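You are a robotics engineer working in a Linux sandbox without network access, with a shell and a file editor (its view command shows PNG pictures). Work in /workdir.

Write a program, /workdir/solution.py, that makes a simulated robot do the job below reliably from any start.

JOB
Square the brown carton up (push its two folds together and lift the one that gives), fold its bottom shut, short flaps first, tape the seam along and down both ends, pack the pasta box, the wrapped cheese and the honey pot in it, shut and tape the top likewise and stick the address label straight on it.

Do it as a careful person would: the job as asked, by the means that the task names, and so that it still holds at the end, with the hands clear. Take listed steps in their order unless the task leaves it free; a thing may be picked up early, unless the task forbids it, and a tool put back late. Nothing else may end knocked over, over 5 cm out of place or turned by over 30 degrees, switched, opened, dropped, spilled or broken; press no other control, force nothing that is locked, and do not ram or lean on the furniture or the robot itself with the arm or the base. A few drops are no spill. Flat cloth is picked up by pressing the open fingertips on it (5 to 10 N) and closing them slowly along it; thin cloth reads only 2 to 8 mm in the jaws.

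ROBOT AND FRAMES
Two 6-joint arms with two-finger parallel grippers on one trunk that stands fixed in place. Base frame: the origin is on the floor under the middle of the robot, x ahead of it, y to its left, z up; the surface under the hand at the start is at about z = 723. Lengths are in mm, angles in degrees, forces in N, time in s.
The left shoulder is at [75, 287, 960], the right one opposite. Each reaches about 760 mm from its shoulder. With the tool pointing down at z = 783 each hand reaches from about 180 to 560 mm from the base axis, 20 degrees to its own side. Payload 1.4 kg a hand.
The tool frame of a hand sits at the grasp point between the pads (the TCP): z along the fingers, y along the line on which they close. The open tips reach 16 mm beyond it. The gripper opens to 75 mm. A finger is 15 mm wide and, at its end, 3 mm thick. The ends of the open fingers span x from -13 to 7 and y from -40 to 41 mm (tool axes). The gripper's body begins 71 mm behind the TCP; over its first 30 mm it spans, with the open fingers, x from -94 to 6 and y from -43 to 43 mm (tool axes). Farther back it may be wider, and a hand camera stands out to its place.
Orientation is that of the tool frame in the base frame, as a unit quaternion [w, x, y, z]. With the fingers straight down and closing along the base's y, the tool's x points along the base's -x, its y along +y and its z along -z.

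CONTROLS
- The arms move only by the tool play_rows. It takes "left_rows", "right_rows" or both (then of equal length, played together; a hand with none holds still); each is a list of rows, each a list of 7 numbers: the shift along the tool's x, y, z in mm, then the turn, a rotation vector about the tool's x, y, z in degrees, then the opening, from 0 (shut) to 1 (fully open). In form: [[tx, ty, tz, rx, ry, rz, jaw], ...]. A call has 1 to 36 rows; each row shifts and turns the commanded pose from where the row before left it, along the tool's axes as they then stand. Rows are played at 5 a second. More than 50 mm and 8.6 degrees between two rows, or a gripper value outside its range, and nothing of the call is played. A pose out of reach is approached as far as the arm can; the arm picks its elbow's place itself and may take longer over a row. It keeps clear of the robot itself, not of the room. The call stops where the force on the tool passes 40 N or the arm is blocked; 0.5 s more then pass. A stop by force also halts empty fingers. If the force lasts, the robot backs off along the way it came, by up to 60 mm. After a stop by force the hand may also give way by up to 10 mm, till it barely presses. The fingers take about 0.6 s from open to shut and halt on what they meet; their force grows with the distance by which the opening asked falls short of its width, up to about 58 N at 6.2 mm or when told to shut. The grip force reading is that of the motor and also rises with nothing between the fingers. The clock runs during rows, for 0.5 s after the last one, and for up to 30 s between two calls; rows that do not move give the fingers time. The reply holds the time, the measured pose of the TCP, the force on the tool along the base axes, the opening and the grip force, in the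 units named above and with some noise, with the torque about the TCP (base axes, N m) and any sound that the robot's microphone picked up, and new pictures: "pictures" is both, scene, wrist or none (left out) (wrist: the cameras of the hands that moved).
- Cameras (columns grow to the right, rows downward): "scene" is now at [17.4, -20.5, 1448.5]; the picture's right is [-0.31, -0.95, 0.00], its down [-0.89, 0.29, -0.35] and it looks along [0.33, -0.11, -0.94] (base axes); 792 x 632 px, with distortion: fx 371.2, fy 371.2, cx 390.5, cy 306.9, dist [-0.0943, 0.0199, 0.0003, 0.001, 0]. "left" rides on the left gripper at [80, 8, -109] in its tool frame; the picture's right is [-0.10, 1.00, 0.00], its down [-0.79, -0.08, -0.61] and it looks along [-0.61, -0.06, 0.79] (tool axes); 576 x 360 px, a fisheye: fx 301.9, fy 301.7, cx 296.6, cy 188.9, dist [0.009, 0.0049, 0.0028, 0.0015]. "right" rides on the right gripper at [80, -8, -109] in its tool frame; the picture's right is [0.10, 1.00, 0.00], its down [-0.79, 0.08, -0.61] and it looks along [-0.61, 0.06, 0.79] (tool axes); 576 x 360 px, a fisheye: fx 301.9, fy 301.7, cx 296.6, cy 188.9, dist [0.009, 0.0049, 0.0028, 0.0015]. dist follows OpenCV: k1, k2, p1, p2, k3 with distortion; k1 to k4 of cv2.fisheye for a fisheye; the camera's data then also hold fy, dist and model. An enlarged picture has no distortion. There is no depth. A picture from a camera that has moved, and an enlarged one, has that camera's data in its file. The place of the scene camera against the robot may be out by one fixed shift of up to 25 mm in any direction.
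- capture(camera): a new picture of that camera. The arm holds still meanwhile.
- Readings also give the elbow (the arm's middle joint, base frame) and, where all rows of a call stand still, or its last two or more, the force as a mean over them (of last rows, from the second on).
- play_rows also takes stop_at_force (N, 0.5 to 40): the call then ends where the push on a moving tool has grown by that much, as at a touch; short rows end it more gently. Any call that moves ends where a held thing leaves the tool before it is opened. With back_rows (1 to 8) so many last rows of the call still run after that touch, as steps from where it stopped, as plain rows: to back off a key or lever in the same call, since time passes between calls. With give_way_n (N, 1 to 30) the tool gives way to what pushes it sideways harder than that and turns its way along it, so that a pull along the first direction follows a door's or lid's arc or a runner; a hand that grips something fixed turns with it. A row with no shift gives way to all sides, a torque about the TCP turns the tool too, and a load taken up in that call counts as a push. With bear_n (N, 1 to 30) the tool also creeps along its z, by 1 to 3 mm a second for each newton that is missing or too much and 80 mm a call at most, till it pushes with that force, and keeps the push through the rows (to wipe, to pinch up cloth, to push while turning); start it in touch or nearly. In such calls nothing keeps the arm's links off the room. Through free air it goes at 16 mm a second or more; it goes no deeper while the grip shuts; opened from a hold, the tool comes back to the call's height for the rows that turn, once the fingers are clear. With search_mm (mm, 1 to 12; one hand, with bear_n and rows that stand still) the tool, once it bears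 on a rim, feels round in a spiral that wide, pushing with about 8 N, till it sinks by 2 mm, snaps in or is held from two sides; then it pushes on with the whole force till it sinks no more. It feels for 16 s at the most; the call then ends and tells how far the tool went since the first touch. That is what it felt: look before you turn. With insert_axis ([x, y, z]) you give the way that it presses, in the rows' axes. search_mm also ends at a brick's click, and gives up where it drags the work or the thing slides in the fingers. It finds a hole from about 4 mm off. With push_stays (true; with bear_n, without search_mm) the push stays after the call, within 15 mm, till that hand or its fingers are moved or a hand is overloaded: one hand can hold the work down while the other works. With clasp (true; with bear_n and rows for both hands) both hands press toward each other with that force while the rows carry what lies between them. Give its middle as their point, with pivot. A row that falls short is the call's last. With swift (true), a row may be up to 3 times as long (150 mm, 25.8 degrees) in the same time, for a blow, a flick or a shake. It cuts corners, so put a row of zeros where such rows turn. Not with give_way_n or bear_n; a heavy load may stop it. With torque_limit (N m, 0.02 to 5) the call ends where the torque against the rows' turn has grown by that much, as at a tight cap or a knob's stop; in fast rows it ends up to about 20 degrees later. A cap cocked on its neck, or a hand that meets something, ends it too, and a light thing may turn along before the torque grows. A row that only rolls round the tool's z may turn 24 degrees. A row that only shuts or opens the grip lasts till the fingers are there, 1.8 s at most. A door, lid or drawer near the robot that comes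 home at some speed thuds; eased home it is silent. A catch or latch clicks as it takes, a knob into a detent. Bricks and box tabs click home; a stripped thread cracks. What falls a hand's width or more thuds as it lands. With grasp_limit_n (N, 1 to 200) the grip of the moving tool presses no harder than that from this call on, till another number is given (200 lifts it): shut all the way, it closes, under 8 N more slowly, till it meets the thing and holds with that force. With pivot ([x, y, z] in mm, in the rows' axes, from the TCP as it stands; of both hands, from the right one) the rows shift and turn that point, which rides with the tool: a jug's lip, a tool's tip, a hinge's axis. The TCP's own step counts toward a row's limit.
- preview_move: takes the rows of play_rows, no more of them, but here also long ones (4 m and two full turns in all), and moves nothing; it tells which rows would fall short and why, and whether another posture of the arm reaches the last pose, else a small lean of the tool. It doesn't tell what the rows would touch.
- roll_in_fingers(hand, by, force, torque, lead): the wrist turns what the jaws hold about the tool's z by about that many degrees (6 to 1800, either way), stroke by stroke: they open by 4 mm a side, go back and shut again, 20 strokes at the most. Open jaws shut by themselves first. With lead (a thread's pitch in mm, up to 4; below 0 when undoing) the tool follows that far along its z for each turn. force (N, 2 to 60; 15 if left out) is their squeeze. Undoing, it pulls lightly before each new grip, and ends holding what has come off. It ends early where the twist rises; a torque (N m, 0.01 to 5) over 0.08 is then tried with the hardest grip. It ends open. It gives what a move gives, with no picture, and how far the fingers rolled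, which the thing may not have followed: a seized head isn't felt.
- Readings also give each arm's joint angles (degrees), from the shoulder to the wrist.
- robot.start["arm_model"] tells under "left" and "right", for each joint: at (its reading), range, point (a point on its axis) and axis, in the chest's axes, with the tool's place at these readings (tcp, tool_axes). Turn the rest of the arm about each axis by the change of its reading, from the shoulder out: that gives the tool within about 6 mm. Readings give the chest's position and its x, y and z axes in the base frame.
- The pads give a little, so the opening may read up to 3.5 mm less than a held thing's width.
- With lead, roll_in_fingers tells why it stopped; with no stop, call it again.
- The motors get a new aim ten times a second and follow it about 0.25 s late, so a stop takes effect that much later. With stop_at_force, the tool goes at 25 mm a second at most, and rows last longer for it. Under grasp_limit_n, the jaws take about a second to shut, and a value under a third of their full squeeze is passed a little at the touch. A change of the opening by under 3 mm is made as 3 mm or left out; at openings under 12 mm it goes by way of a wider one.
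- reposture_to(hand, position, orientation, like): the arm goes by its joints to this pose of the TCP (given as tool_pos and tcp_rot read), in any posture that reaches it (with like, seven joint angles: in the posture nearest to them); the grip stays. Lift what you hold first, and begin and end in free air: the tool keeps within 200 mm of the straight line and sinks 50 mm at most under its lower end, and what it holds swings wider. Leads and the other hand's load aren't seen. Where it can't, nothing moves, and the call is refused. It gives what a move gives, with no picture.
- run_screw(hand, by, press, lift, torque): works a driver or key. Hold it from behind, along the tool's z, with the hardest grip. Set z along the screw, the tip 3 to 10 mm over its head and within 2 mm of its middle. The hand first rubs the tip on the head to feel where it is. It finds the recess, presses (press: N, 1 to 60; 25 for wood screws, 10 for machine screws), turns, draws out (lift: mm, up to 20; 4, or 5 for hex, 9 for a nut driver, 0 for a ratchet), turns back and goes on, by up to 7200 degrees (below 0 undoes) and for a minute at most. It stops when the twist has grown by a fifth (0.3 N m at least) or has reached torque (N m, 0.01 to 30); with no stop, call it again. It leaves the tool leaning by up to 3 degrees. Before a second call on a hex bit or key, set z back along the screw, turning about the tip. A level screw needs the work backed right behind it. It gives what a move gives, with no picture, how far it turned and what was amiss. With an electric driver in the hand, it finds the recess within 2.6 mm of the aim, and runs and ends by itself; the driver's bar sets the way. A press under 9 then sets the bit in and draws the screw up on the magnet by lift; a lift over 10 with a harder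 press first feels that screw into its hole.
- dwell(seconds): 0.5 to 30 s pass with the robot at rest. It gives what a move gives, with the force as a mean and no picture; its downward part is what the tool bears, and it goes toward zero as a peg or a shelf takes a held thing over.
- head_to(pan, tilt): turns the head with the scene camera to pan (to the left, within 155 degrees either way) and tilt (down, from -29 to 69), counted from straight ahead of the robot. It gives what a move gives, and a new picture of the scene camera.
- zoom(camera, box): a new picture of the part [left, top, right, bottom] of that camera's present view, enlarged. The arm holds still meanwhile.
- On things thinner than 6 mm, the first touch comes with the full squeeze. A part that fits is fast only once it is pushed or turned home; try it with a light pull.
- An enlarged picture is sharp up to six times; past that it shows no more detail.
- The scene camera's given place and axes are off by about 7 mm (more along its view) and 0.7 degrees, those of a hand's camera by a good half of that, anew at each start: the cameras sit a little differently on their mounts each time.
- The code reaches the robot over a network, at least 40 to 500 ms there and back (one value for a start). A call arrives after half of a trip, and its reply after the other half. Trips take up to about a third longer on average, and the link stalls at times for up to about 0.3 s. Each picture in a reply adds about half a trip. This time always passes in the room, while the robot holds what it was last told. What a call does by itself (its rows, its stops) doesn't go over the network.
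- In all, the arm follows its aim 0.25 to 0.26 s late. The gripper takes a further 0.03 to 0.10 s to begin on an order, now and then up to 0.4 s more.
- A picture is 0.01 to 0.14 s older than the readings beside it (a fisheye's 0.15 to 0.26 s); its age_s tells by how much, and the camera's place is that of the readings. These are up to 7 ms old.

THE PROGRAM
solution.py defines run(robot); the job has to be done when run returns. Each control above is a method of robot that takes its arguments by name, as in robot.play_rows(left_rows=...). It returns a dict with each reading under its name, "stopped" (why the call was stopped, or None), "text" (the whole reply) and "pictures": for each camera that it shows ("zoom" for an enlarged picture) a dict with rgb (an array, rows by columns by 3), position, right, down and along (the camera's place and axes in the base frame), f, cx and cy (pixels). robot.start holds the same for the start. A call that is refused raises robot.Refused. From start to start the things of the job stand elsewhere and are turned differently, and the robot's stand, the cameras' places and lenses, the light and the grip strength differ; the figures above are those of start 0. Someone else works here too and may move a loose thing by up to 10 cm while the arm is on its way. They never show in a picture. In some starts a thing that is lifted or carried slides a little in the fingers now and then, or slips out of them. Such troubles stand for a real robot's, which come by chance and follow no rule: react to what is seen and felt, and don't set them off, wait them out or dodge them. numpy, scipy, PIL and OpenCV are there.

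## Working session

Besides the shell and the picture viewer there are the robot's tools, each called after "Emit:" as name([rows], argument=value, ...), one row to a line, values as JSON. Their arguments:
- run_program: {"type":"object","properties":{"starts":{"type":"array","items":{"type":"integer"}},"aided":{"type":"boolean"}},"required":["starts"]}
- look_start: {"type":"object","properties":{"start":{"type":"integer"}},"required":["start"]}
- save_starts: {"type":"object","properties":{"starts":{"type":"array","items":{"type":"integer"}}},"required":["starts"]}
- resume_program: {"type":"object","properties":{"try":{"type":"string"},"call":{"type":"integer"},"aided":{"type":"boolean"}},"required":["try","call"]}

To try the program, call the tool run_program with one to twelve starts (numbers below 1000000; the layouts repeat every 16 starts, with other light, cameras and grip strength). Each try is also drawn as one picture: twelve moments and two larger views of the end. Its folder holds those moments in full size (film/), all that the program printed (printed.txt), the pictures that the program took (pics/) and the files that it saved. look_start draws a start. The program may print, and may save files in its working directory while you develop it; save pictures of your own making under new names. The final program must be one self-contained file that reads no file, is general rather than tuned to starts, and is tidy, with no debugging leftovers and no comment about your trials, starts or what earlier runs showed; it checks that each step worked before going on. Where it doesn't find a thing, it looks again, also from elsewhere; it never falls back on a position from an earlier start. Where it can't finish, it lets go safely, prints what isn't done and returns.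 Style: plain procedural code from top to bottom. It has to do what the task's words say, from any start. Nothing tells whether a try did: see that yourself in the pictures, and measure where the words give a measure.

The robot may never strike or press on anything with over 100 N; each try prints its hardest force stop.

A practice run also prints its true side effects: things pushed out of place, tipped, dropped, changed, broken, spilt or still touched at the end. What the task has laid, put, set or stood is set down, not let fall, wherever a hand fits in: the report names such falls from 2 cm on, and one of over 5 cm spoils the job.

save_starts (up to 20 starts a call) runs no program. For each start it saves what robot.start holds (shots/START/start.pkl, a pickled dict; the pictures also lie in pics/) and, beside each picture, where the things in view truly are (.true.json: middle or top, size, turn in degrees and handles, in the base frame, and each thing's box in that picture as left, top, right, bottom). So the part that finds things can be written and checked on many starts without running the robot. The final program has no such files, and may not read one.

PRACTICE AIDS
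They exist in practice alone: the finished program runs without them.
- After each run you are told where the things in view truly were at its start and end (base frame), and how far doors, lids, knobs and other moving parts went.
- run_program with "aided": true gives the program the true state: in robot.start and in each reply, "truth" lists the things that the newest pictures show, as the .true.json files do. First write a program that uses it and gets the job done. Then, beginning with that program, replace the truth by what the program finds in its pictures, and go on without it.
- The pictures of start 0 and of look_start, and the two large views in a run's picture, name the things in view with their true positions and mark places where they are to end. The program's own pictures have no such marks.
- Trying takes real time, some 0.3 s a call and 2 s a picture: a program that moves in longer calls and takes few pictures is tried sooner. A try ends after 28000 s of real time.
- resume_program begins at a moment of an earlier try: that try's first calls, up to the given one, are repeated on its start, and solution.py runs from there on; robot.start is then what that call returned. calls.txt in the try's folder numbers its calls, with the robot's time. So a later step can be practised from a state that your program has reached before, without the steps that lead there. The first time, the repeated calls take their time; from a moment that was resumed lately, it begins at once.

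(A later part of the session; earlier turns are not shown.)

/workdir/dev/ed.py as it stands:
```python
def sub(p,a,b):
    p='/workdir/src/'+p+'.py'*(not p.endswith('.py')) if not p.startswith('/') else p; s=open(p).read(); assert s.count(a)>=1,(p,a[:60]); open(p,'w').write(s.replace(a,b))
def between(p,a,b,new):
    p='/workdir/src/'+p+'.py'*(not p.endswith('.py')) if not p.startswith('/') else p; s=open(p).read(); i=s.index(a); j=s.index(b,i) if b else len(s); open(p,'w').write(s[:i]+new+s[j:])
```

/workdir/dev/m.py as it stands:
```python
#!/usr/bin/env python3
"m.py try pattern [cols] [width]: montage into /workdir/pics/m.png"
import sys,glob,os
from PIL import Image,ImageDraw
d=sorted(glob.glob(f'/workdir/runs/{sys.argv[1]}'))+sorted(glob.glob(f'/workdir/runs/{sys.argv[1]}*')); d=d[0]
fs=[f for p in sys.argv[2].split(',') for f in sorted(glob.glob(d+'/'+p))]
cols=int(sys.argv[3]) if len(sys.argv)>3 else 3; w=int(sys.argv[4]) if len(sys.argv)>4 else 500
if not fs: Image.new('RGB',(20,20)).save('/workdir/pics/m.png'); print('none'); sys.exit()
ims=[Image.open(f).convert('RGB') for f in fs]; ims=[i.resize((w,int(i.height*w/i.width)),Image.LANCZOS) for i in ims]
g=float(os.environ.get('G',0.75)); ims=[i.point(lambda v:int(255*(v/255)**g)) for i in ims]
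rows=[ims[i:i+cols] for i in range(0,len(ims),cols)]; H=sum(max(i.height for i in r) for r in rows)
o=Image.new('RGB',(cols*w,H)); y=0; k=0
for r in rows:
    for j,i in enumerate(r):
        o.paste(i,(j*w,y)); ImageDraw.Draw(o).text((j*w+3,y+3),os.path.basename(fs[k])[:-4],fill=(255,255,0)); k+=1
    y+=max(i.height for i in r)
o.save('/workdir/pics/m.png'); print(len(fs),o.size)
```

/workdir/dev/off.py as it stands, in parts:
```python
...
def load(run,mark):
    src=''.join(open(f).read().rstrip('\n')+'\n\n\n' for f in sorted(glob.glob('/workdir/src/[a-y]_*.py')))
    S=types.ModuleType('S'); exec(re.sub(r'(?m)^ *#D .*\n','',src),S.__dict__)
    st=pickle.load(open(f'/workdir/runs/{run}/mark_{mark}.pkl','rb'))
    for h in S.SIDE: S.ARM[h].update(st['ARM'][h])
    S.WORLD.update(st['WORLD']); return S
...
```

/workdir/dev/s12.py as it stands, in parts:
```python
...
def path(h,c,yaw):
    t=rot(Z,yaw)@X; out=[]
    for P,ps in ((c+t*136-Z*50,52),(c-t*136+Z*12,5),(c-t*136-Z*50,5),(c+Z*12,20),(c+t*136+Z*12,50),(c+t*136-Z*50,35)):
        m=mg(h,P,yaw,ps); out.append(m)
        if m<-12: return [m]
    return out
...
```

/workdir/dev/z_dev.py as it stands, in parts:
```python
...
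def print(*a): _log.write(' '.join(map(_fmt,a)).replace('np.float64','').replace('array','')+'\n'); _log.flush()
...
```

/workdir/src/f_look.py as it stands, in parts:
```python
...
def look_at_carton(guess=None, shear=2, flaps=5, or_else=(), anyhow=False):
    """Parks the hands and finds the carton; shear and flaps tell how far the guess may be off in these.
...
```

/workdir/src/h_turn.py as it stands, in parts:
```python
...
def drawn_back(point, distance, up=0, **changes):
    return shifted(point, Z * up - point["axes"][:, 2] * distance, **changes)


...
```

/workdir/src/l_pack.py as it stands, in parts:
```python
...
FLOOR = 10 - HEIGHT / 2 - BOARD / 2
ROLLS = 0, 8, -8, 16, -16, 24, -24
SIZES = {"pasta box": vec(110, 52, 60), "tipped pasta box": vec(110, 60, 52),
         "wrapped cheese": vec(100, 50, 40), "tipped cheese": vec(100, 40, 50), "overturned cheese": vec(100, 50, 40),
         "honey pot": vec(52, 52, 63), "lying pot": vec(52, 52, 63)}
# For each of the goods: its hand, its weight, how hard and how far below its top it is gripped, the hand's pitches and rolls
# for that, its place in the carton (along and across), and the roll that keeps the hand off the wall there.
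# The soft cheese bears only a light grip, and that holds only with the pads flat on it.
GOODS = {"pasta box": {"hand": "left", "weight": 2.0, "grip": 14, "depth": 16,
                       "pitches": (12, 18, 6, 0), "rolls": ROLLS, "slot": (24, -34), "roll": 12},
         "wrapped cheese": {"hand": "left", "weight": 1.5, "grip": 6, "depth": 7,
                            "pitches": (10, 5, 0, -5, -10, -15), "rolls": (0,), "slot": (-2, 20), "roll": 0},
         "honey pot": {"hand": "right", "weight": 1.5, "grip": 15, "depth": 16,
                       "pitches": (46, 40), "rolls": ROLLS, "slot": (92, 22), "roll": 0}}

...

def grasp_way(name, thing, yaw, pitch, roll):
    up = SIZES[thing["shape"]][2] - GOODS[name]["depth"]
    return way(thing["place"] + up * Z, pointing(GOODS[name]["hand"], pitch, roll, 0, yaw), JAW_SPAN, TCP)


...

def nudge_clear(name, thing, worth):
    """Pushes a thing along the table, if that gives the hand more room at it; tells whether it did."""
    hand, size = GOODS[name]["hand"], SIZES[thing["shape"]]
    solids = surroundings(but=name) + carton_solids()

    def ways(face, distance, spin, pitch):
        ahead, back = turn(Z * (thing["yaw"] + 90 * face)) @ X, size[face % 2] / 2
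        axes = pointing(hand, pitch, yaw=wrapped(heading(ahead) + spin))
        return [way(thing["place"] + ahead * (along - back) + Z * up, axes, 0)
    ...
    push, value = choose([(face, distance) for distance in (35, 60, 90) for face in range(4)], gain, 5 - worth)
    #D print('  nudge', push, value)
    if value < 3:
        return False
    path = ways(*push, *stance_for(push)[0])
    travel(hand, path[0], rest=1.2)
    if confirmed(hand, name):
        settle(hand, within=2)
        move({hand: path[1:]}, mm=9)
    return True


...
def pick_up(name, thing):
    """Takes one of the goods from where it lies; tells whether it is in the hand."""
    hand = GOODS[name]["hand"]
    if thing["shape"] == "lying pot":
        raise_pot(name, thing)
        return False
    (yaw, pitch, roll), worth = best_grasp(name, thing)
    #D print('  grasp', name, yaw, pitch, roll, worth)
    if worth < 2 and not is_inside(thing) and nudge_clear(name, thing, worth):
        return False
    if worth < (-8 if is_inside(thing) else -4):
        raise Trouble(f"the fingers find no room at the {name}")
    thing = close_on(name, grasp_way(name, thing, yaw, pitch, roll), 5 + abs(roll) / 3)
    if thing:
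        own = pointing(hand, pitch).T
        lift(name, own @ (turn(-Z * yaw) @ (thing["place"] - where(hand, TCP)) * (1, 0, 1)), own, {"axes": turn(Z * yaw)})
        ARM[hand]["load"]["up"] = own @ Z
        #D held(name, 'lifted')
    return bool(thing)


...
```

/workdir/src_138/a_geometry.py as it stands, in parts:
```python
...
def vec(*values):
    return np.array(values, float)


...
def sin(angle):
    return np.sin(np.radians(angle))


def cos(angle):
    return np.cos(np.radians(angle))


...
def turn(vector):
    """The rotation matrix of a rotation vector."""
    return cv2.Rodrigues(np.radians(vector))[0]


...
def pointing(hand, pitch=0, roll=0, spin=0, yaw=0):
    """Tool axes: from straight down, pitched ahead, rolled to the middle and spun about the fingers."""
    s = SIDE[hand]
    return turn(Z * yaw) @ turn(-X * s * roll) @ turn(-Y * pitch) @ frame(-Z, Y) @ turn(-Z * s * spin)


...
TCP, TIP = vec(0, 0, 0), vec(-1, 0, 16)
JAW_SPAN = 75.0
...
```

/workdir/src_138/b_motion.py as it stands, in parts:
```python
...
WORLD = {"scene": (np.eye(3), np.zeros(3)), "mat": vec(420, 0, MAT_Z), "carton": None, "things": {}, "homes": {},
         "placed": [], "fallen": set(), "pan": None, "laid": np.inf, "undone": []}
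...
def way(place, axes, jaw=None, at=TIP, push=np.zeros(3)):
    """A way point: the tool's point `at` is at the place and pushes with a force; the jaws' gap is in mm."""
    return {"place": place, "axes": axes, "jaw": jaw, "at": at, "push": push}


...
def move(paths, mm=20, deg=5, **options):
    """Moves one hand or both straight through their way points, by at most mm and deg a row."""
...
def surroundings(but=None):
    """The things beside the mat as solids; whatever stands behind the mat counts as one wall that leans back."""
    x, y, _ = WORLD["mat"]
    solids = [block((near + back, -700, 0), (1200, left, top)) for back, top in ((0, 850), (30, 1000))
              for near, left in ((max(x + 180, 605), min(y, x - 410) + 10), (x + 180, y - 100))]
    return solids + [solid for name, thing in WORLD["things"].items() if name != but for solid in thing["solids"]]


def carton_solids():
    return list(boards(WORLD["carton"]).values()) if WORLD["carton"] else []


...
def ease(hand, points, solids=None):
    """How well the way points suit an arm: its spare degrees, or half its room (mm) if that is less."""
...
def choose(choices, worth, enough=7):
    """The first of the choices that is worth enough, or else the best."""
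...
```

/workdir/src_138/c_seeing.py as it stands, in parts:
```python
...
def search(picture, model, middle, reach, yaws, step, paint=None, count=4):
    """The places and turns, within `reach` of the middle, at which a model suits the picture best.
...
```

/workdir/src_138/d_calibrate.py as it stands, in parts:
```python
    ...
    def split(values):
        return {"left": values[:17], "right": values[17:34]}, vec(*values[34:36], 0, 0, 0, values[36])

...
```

```bash
cd /workdir && python3 - <<'E'
import glob,re
for f in sorted(glob.glob('runs/1[0-3]*/log.txt')+glob.glob('runs/09*/log.txt')):
    L=open(f).read().split('\n')
    for i,l in enumerate(L):
        m=re.match(r'  grasp (pasta box|honey pot) (\S+) (\S+) (\S+) (\S+)',l)
        if m and abs(float(m[4]))>0:
            out=[]
            for k in L[i+1:i+16]:
                if k.startswith('  grasp'): break
                if k.startswith('  nudge'): out.append(k.strip())
                if k.startswith('  grip'): out.append('gap '+k.split()[2])
                if k.startswith('  held'): out.append(k.split()[1]+' '+re.search(r'tilt \S+',k)[0]+' '+re.search(r'\] (\d+\.\d) ',k)[1])
                if k.startswith('RETRY') or k.startswith('DROP'): out.append(k[:30]); break
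            print(f[5:-8],m[1][:5],m[2],m[3],m[4],m[5],out)
E
```

```text
102_start13 pasta -93.1 0 -16 1.3 ['gap 57.3']
102_start13 pasta 266.7 0 -16 0.6 ['gap 22.8']
102_start13 pasta -96.9 18 -8 -10.4 ['RETRY pack 349 stopped in row ']
102_start13 pasta -96.9 18 -8 -10.4 ['RETRY pack 367 stopped in row ']
102_start13 pasta -96.9 18 -8 -10.4 ['RETRY pack 383 stopped in row ']
102_start13 pasta -96.8 18 -8 -10.4 ['RETRY pack 399 stopped in row ']
102_start3 pasta 104.6 12 8 17.7 ['gap 53.8', 'lifted tilt 6 51.8', 'aloft tilt 24 51.8', 'over tilt 12 51.5', 'near tilt 11 51.5']
104_start45 pasta -93.2 0 -16 1.2 ['nudge (2, 35) 3.4']
104_start45 pasta -90.0 0 -16 -0.8 ['nudge (2, 90) 3.1']
104_start45 pasta -90.0 0 -16 -0.8 ['nudge (2, 90) 3.2']
107_start51 pasta 104.5 12 8 18.0 ['gap 53.6', 'lifted tilt 5 51.9', 'aloft tilt 23 51.9', 'over tilt 9 51.9', 'near tilt 9 51.9']
107_start56 pasta -6.8 12 24 5.1 ['gap 60.4', 'lifted tilt 10 54.8', 'aloft tilt 12 54.8', 'over tilt 3 54.8', 'near tilt 4 54.8']
107_start61 pasta -93.1 0 -16 1.4 ['nudge (2, 35) 3.5']
107_start61 pasta -89.6 0 -16 -1.1 ['nudge (0, 90) 2.7', 'gap 57.4', 'lifted tilt 6 54.5', 'aloft tilt 39 54.5', 'over tilt 23 54.5', 'near tilt 23 54.5']
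109_start67 pasta 104.9 12 8 17.6 ['gap 54.1', 'lifted tilt 4 52.2', 'aloft tilt 22 52.2', 'over tilt 8 52.2', 'near tilt 7 52.2']
109_start77 pasta -92.9 0 -16 1.3 ['nudge (0, 35) 3.5']
109_start77 pasta -90.5 0 -16 -0.5 ['nudge (2, 90) 2.9', 'gap 57.1', 'lifted tilt 6 54.2', 'aloft tilt 27 51.8', 'over tilt 12 51.8', 'near tilt 12 51.8']
113_start3 pasta 104.6 12 8 17.5 ['gap 54.1', 'lifted tilt 6 51.8']
114_start8 honey -90 40 -24 -2.7 ['nudge None -inf']
114_start8 honey -75 40 -24 -2.5 ['nudge None -inf']
116_start122 pasta -45.1 12 -8 14.8 ['gap 53.8', 'lifted tilt 8 51.2', 'aloft tilt 26 51.2', 'over tilt 13 51.2', 'near tilt 12 51.2']
116_start125 pasta 267.1 0 -16 1.4 ['nudge (2, 35) 3.5']
116_start125 pasta 269.7 0 -16 -0.9 ['nudge (0, 90) 3.1']
116_start125 pasta -90.3 0 -16 -0.9 ['nudge (2, 90) 3.1']
122_start13 pasta -93.1 0 -16 1.4 ['nudge (0, 35) 3.5']
122_start13 pasta -89.7 0 -16 -1.0 ['nudge (2, 90) 3.6']
122_start13 pasta -89.7 0 -16 -1.0 ['nudge (2, 90) 3.6']
122_start3 pasta 104.6 12 8 17.7 ['gap 54.1', 'lifted tilt 7 51.5', 'aloft tilt 25 51.5', 'over tilt 11 51.5', 'near tilt 10 51.5']
124_start173 pasta -92.9 0 -16 1.3 ['nudge (0, 35) 3.0', 'gap 57.2', 'lifted tilt 11 52.4', 'aloft tilt 32 51.8', 'over tilt 17 51.8', 'near tilt 17 51.8']
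132_start173 pasta -92.9 0 -16 1.3 ['nudge (0, 35) 3.0', 'gap 57.2', 'lifted tilt 9 52.9', 'aloft tilt 35 52.4', 'over tilt 19 52.4', 'near tilt 19 52.4']
136_start205 pasta -92.9 0 -16 1.3 ['nudge (2, 35) 2.9', 'gap 56.9', 'lifted tilt 6 54.5', 'aloft tilt 35 53.0', 'over tilt 19 53.0', 'near tilt 19 53.0']
138_start17 pasta 11.6 18 8 -5.5 ['nudge (3, 60) -6.5', 'RETRY pack 426 the fingers fin']
138_start17 pasta 11.7 18 8 -5.5 ['nudge (3, 60) -6.5', 'RETRY pack 446 the fingers fin']
138_start17 pasta 11.7 18 8 -5.6 ['nudge (3, 60) -6.4', 'RETRY pack 466 the fingers fin']
138_start18 pasta 13.7 12 16 0.5 ['gap 58.9', 'lifted tilt 4 54.2', 'aloft tilt 15 54.2', 'over tilt 2 54.2', 'near tilt 2 54.2']
138_start18 honey -45 40 16 -0.7 []
138_start19 pasta 104.1 12 8 19.6 ['gap 52.4', 'lifted tilt 4 52.3', 'aloft tilt 22 52.3', 'over tilt 8 52.3', 'near tilt 9 52.3']
138_start205 pasta -92.9 0 -24 2.0 ['nudge (0, 35) 2.6', 'gap 63.1', 'RETRY pack 389 the left hand h']
138_start21 pasta -0.1 18 24 5.1 ['gap 64.2']
138_start21 pasta 0.3 18 24 4.5 ['gap 63.7', 'RETRY pack 396 the left hand h']
138_start224 pasta 20.0 12 8 4.7 ['gap 53.7', 'lifted tilt 7 51.8', 'aloft tilt 25 51.8', 'over tilt 11 51.8', 'near tilt 10 51.8']
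138_start29 pasta -93.3 0 -24 2.0 ['gap 63.5', 'RETRY pack 367 the left hand h']
```

```bash
cd /workdir && ls runs/138_start205/s3[7-9]*.jpg runs/138_start205/s4[0-2]*.jpg; python3 dev/m.py 138_start205 's375_*.jpg,s380_*.jpg,s384_*.jpg,s391_fail.jpg' 2 700
```

```text
runs/138_start205/s375_carton.jpg
runs/138_start205/s379_pastabox.jpg
runs/138_start205/s383_pastabox.jpg
runs/138_start205/s391_fail.jpg
runs/138_start205/s398_carton.jpg
runs/138_start205/s399_carton.jpg
runs/138_start205/s400_floor.jpg
runs/138_start205/s401_table.jpg
runs/138_start205/s406_pastabox.jpg
runs/138_start205/s411_carton.jpg
runs/138_start205/s412_floor.jpg
runs/138_start205/s413_table.jpg
runs/138_start205/s418_pastabox.jpg
runs/138_start205/s422_pastabox.jpg
runs/138_start205/s429_lifted.jpg
2 (1400, 558)
```

```bash
cd /workdir && python3 dev/m.py 138_start205 's383_*.jpg,s391_fail.jpg,s401_*.jpg,s413_*.jpg' 2 700
```

```text
4 (1400, 1116)
```

View /workdir/pics/m.png

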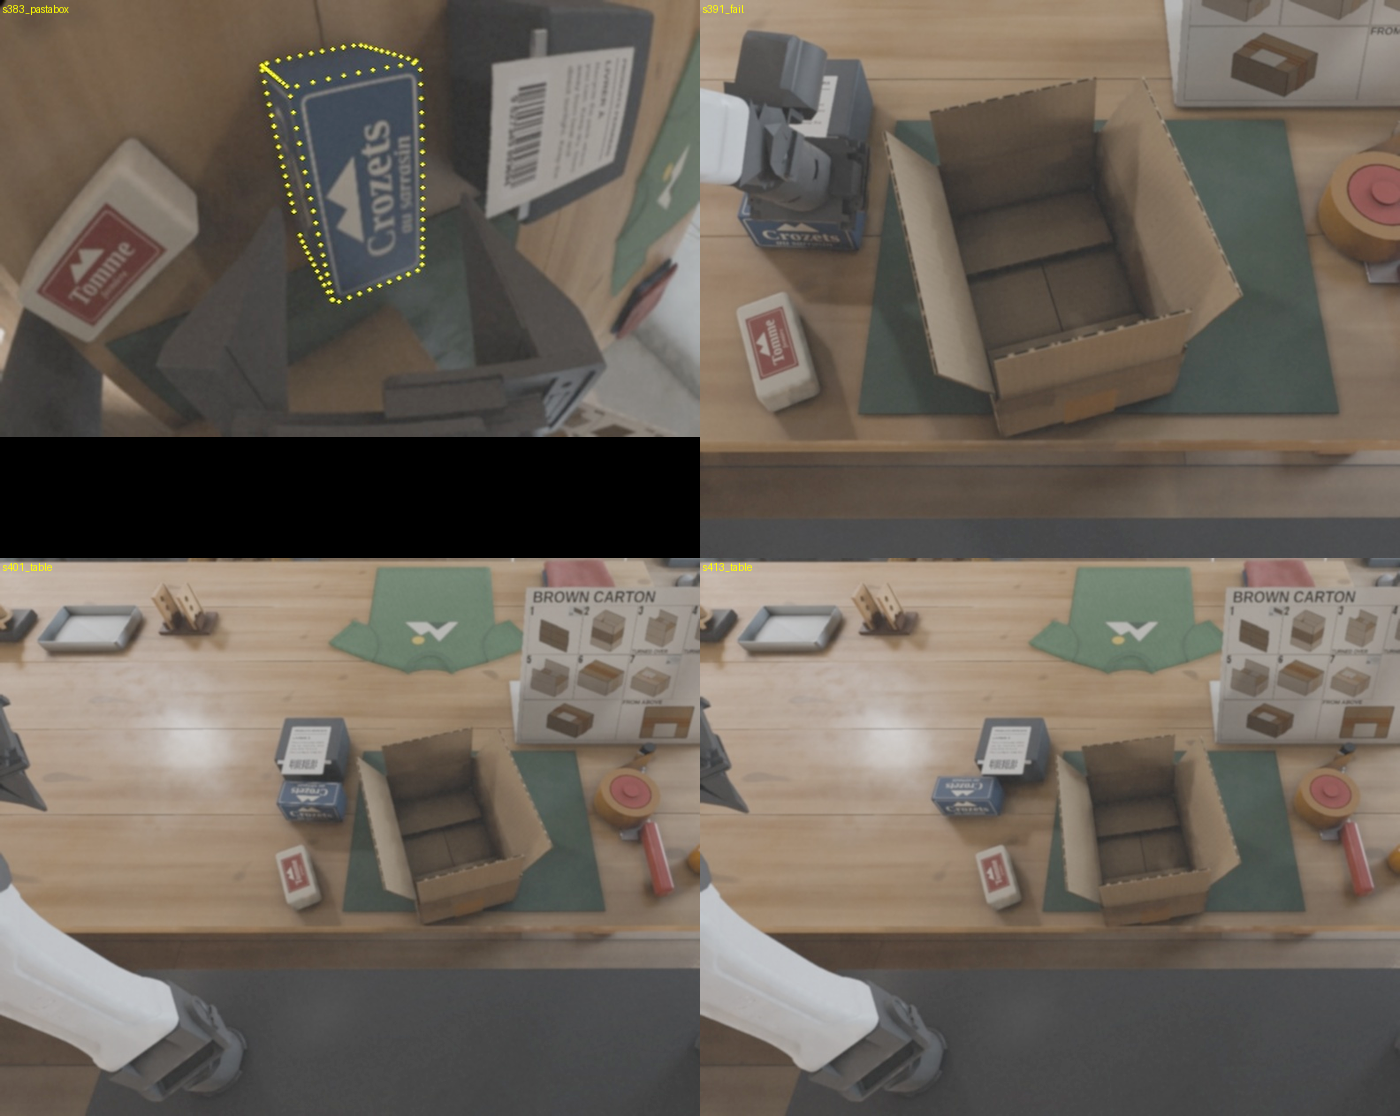

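```bash
cd /workdir && cat > /tmp/g.py <<'E'
import sys; sys.path.insert(0,'dev')
from off import *
for run in sys.argv[1:]:
    S=load(run,'turn_over'); globals().update({k:v for k,v in S.__dict__.items() if not k.startswith('__')})
    WORLD['carton']={**WORLD['carton'],'upper':vec(0,0,-30,-30)}
    for n,t in WORLD['things'].items(): t.setdefault('shape',n)
    name='pasta box'; thing=WORLD['things'][name]; print(run,thing['place'],thing['yaw'],WORLD['things']['label']['place'])
    solids=surroundings(but=name)+carton_solids()
    for depth in (16,8):
        GOODS[name]['depth']=depth
        for roll in (0,-8,-16):
            r=[]
            for yaw in thing['yaw']+vec(-180,0,180):
                if abs(yaw)>150: continue
                def w(p,sol):
                    g=grasp_way(name,thing,yaw,p,roll*np.sign(-yaw)); return ease('left',[g,drawn_back(g,65,15)],sol)
                p=max((12,18,6,0,-6),key=lambda p:w(p,solids))
                r.append('yaw %.0f p%d: %.1f (joints %.0f, things %.1f carton %.1f)'%(yaw,p,w(p,solids),w(p,None),w(p,surroundings(but=name)),w(p,carton_solids())))
            print('  ',depth,roll,*r)
E
python3 /tmp/g.py 138_start205 138_start29 138_start21
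```

```text
<function run at 0x7fb0434334c0> [477.7 285.5 720. ] -93.02915536953205 [586.3 298.6 720. ]
   16 0 yaw -93 p-6: -0.1 (joints 27, things -0.1 carton 6.3) yaw 87 p12: -1.3 (joints 27, things -1.2 carton -1.3)
   16 -8 yaw -93 p-6: 0.8 (joints 36, things 0.8 carton 5.9) yaw 87 p12: 0.7 (joints 28, things 0.7 carton 1.2)
   16 -16 yaw -93 p6: 3.1 (joints 30, things 3.1 carton 17.2) yaw 87 p12: 3.1 (joints 28, things 3.1 carton 4.2)
   8 0 yaw -93 p-6: -0.9 (joints 25, things -0.9 carton 5.6) yaw 87 p0: -1.1 (joints 25, things -1.1 carton 2.7)
   8 -8 yaw -93 p6: 1.5 (joints 30, things 1.5 carton 14.4) yaw 87 p6: 1.4 (joints 32, things 1.5 carton 1.4)
   8 -16 yaw -93 p-6: 3.3 (joints 36, things 3.3 carton 6.3) yaw 87 p-6: 3.2 (joints 38, things 3.2 carton 14.7)
<function run at 0x7fb043404d60> [479.3 285.3 720. ] -93.38516729028579 [587.9 297.6 720. ]
   16 0 yaw -93 p-6: -0.1 (joints 27, things -0.1 carton 6.3) yaw 87 p-6: -1.3 (joints 26, things -1.3 carton 8.7)
   16 -8 yaw -93 p-6: 0.8 (joints 36, things 0.8 carton 5.9) yaw 87 p12: 0.8 (joints 28, things 0.8 carton 1.3)
   16 -16 yaw -93 p6: 3.1 (joints 30, things 3.1 carton 17.0) yaw 87 p12: 3.1 (joints 29, things 3.1 carton 4.3)
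   8 0 yaw -93 p-6: -0.9 (joints 26, things -0.9 carton 5.5) yaw 87 p0: -1.1 (joints 26, things -1.1 carton 2.5)
   8 -8 yaw -93 p6: 1.5 (joints 30, things 1.5 carton 14.3) yaw 87 p6: 1.4 (joints 32, things 1.5 carton 1.4)
   8 -16 yaw -93 p-6: 3.4 (joints 36, things 3.4 carton 6.2) yaw 87 p-6: 3.2 (joints 38, things 3.2 carton 14.8)
<function run at 0x7fb040008ea0> [387.2 384.7 720. ] -59.93738484234337 [569.9 309.8 720. ]
   16 0 yaw -60 p12: 26.7 (joints 41, things 26.7 carton 41.4) yaw 120 p-6: 24.4 (joints 24, things 24.4 carton 24.4)
   16 -8 yaw -60 p6: 24.5 (joints 47, things 24.5 carton 46.8) yaw 120 p-6: 22.4 (joints 24, things 22.4 carton 24.1)
   16 -16 yaw -60 p-6: 22.0 (joints 49, things 22.0 carton 48.7) yaw 120 p0: 19.3 (joints 20, things 19.3 carton 19.9)
   8 0 yaw -60 p12: 27.7 (joints 41, things 27.7 carton 40.9) yaw 120 p-6: 24.4 (joints 24, things 24.4 carton 24.4)
   8 -8 yaw -60 p0: 26.4 (joints 48, things 26.4 carton 47.9) yaw 120 p-6: 24.1 (joints 24, things 24.1 carton 24.1)
   8 -16 yaw -60 p-6: 24.4 (joints 49, things 24.4 carton 49.0) yaw 120 p-6: 21.4 (joints 24, things 21.4 carton 23.9)
```

```bash
cd /workdir && python3 - <<'E'
import glob,re,numpy as np
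V=lambda s:np.array([float(x) for x in s.split()])
out={}
for f in sorted(glob.glob('runs/1[0-3]*/log.txt')):
    L=open(f).read().split('\n')
    for i,l in enumerate(L):
        m=re.match(r'  grasp (pasta box|honey pot|wrapped cheese) (\S+) (\S+) (\S+) (\S+)',l)
        if m and float(m[4])==0:
            errs=[];lagv=None
            for k in L[i+1:i+10]:
                if k.startswith(('  grasp','RETRY','  nudge')): break
                e=re.match(r'  saw .* 0 \[.*?\] \S+ err \[(.*?)\]',k)
                if e: errs.append(V(e[1]))
                h=re.match(r'  held lifted \S+ in hand \[(.*?)\]',k)
                if h and errs:
                    a=np.radians(float(m[2])); y=np.array([-np.sin(a),np.cos(a)])
                    out.setdefault(m[1],[]).append(round(V(h[1])[1]+errs[0]@y)); break
for k,v in out.items(): print(k,len(v),np.std(v).round(1),sorted(v))
E
```

```text
honey pot 115 1.5 [-4, -4, -3, -3, -3, -3, -3, -3, -3, -3, -2, -2, -2, -2, -2, -2, -2, -2, -2, -2, -2, -2, -2, -2, -1, -1, -1, -1, -1, -1, -1, -1, -1, -1, -1, -1, -1, -1, -1, -1, -1, -1, -1, -1, -1, -1, -1, -1, -1, -1, -1, -1, -1, -1, -1, -1, -1, 0, 0, 0, 0, 0, 0, 0, 0, 0, 0, 0, 0, 0, 0, 0, 0, 0, 0, 0, 0, 0, 0, 0, 0, 0, 0, 1, 1, 1, 1, 1, 1, 1, 1, 1, 1, 1, 1, 1, 1, 1, 1, 1, 1, 1, 2, 2, 2, 2, 2, 2, 2, 2, 2, 2, 2, 3, 4]
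pasta box 87 1.2 [-3, -3, -2, -2, -2, -2, -2, -2, -2, -1, -1, -1, -1, -1, -1, -1, -1, -1, -1, -1, -1, -1, -1, -1, -1, -1, -1, 0, 0, 0, 0, 0, 0, 0, 0, 0, 0, 0, 0, 0, 0, 0, 0, 0, 0, 0, 0, 0, 0, 0, 0, 0, 0, 0, 0, 0, 0, 0, 0, 0, 0, 1, 1, 1, 1, 1, 1, 1, 1, 1, 1, 1, 1, 1, 1, 1, 1, 2, 2, 2, 2, 2, 2, 2, 2, 2, 3]
wrapped cheese 110 1.1 [-4, -3, -3, -3, -2, -2, -2, -2, -2, -2, -2, -2, -2, -2, -2, -2, -1, -1, -1, -1, -1, -1, -1, -1, -1, -1, -1, -1, -1, -1, -1, -1, -1, -1, -1, -1, -1, -1, -1, -1, -1, -1, -1, -1, -1, -1, -1, -1, -1, -1, 0, 0, 0, 0, 0, 0, 0, 0, 0, 0, 0, 0, 0, 0, 0, 0, 0, 0, 0, 0, 0, 0, 0, 0, 0, 0, 0, 0, 0, 0, 0, 0, 0, 0, 0, 0, 0, 0, 0, 0, 0, 0, 1, 1, 1, 1, 1, 1, 1, 1, 1, 1, 1, 1, 1, 1, 1, 1, 1, 2]
```

```bash
cd /workdir && python3 - <<'E'
exec(open('dev/ed.py').read())
sub('l_pack','''ROLLS = 0, 8, -8, 16, -16, 24, -24
''','''# Where a finger lacks room, the hand goes to one side of the thing's middle or rolls away; these are its roll and that shift.
DODGES = [(0, 0)] + [(s * roll, k * aside) for roll, aside in ((0, 6.5), (8, 0), (8, 4), (16, 0), (24, 0)) for s in (1, -1) for k in (1, -1)]
''')
sub('l_pack',"the hand's pitches and rolls\n# for that, its place","the hand's pitches and greatest roll\n# for that, its place")
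sub('l_pack','"pitches": (12, 18, 6, 0), "rolls": ROLLS,','"pitches": (12, 18, 6, 0), "most roll": 16,')
sub('l_pack','"rolls": (0,),','"most roll": 0,')
sub('l_pack','"pitches": (46, 40), "rolls": ROLLS,','"pitches": (46, 40), "most roll": 24,')
between('l_pack','def grasp_way','def nudge_clear','''def grasp_way(name, thing, yaw, pitch, roll, aside):
    place = thing["place"] + turn(Z * yaw) @ vec(0, aside, SIZES[thing["shape"]][2] - GOODS[name]["depth"])
    return way(place, pointing(GOODS[name]["hand"], pitch, roll, 0, yaw), JAW_SPAN, TCP)


def best_grasp(name, thing):
    """The heading, pitch, roll and shift aside that give the hand most room at a thing."""
    def worth(choice):
        grasp = grasp_way(name, thing, *choice)
        return ease(GOODS[name]["hand"], [grasp, drawn_back(grasp, 65, 15)], solids) - abs(choice[2]) / 6

    (length, width, _), solids = SIZES[thing["shape"]], surroundings(but=name) + carton_solids()
    yaws = sorted(thing["yaw"] + vec(-180, 0, 180) if length > width else np.arange(-105, 46, 15), key=abs)
    dodges = [(roll, aside) for roll, aside in dict.fromkeys(DODGES)
              if abs(roll) <= GOODS[name]["most roll"] and (not aside or width < 55)]
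    return choose([(yaw, pitch, *dodge) for dodge in dodges for pitch in GOODS[name]["pitches"] for yaw in yaws], worth, 5)


''')
sub('l_pack','''        move({hand: path[1:]}, mm=9)
    return True''','''        move({hand: path[1:]}, mm=9)
        look_at_carton(flaps=(4, 4, 8, 8))
    return True''')
sub('l_pack','''    (yaw, pitch, roll), worth = best_grasp(name, thing)
    #D print('  grasp', name, yaw, pitch, roll, worth)
    if worth < 2 and''','''    (yaw, pitch, roll, aside), worth = best_grasp(name, thing)
    #D print('  grasp', name, yaw, pitch, roll, worth, aside)
    if worth < 1 and''')
sub('l_pack','grasp_way(name, thing, yaw, pitch, roll), 5','grasp_way(name, thing, yaw, pitch, roll, aside), 5')
E
cat > /tmp/g.py <<'E'
import sys,glob,time; sys.path.insert(0,'dev')
from off import *
seen=set()
for f in sorted(glob.glob('runs/1[0-3]*/mark_turn_over.pkl'))[::-1]:
    r=f.split('/')[1]; k=int(r.split('start')[1].split('_')[0])%16
    if k in seen and k!=13: continue
    seen.add(k)
    S=load(r,'turn_over'); W=S.WORLD
    W['carton']={**W['carton'],'upper':S.vec(0,0,-30,-30)}
    for n,t in W['things'].items(): t.setdefault('shape',n)
    o=[]
    for name in S.GOODS:
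        t=time.time(); c,w=S.best_grasp(name,W['things'][name]); o.append('%s %s %.1f (%.1fs)'%(name[:3],np.round(c,1),w,time.time()-t)); W['things'].pop(name)
    print(k,r,*o)
E
python3 /tmp/g.py | sort -n
```

```text
0 138_start224 pas [-86.8  12.    0.    0. ] 6.1 (0.0s) wra [ 33.2 -15.    0.    0. ] 7.1 (0.0s) hon [ 0 46  0  0] 31.7 (0.0s)
1 138_start17 pas [-24.6  12.    0.    0. ] 40.3 (0.0s) wra [-73.7  10.    0.    0. ] 38.1 (0.0s) hon [ 0 46  0  0] 17.0 (0.0s)
2 138_start18 pas [14.5 12.   0.   0. ] 30.3 (0.0s) wra [-72.  10.   0.   0.] 26.7 (0.0s) hon [ 0 46  0  0] 9.7 (0.0s)
3 138_start19 pas [104.2  12.    8.    0. ] 19.2 (0.0s) wra [50.5 10.   0.   0. ] 48.2 (0.0s) hon [ 0 46  0  0] 16.7 (0.0s)
4 138_start20 pas [-82.3  12.    0.    0. ] 34.8 (0.0s) wra [-12.7  10.    0.    0. ] 18.8 (0.0s) hon [ 0 46  0  0] 24.5 (0.0s)
5 138_start21 pas [-59.9  12.    0.    0. ] 26.7 (0.0s) wra [-72.4  10.    0.    0. ] 28.3 (0.0s) hon [ 0 46  0  0] 8.5 (0.0s)
6 107_start54 pas [-72.3  12.    0.    0. ] 11.6 (0.0s) wra [88. 10.  0.  0.] 28.1 (0.0s) hon [ 0 46  0  0] 12.1 (0.0s)
7 138_start23 pas [15.9 12.   0.   0. ] 26.9 (0.0s) wra [15.5 -5.   0.   0. ] 7.4 (0.0s) hon [15 46  0  0] 22.7 (0.0s)
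8 116_start120 pas [-5.9 12.   0.   0. ] 41.4 (0.0s) wra [ 4.8 10.   0.   0. ] 41.4 (0.0s) hon [15 46  0  0] 19.1 (0.0s)
9 109_start73 pas [21.3 12.   0.   0. ] 7.6 (0.0s) wra [20.4 10.   0.   0. ] 50.5 (0.0s) hon [-15  46   0   0] 6.0 (0.0s)
10 116_start122 pas [-47.7  12.    0.    0. ] 23.5 (0.0s) wra [-36.6  10.    0.    0. ] 31.4 (0.0s) hon [ 0 46  0  0] 9.3 (0.0s)
11 116_start123 pas [-45.8  12.    0.    0. ] 13.2 (0.0s) wra [28.3 10.   0.   0. ] 22.6 (0.0s) hon [30 46  0  0] 13.3 (0.0s)
12 109_start76 pas [88.2 12.   0.   0. ] 25.3 (0.0s) wra [43.7 10.   0.   0. ] 49.9 (0.0s) hon [ 0 46  0  0] 35.0 (0.0s)
13 102_start13 pas [-93.2   6.    0.   -6.5] 2.4 (0.2s) wra [22.6 10.   0.   0. ] 30.8 (0.0s) hon [15 46  0  0] 19.7 (0.0s)
13 104_start45 pas [-93.3   6.    0.   -6.5] 2.3 (0.2s) wra [22.4 10.   0.   0. ] 30.4 (0.0s) hon [15 46  0  0] 19.9 (0.0s)
13 107_start61 pas [-93.    6.    0.   -6.5] 2.5 (0.2s) wra [22.7 10.   0.   0. ] 30.2 (0.0s) hon [-45  46   0   0] 5.1 (0.0s)
13 109_start77 pas [-93.    6.    0.   -6.5] 2.4 (0.2s) wra [22.9 10.   0.   0. ] 31.1 (0.0s) hon [15 46  0  0] 19.9 (0.0s)
13 116_start125 pas [-93.    6.    0.   -6.5] 2.4 (0.2s) wra [22.8 10.   0.   0. ] 31.2 (0.0s) hon [15 46  0  0] 19.7 (0.0s)
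13 122_start13 pas [-93.2   6.    0.   -6.5] 2.5 (0.2s) wra [22.7 10.   0.   0. ] 30.8 (0.0s) hon [15 46  0  0] 19.8 (0.0s)
13 124_start173 pas [-93.    6.    0.   -6.5] 2.4 (0.2s) wra [22.8 10.   0.   0. ] 31.0 (0.0s) hon [15 46  0  0] 19.7 (0.0s)
13 136_start205 pas [-93.    6.    0.   -6.5] 2.4 (0.2s) wra [22.7 10.   0.   0. ] 30.5 (0.0s) hon [15 46  0  0] 19.8 (0.0s)
13 138_start205 pas [-93.    6.    0.   -6.5] 2.4 (0.2s) wra [22.8 10.   0.   0. ] 30.3 (0.0s) hon [15 46  0  0] 19.8 (0.0s)
13 138_start29 pas [-93.4   6.    0.   -6.5] 2.4 (0.2s) wra [22.5 10.   0.   0. ] 30.3 (0.0s) hon [15 46  0  0] 19.9 (0.0s)
14 122_start14 pas [-20.4  12.    0.    0. ] 14.8 (0.0s) wra [37.5 10.   0.   0. ] 9.5 (0.0s) hon [15 46  0  0] 19.2 (0.0s)
15 116_start127 pas [56.2 12.   0.   0. ] 22.3 (0.0s) wra [89.8 10.   0.   0. ] 48.5 (0.0s) hon [ 0 46  0  0] 28.6 (0.0s)
```

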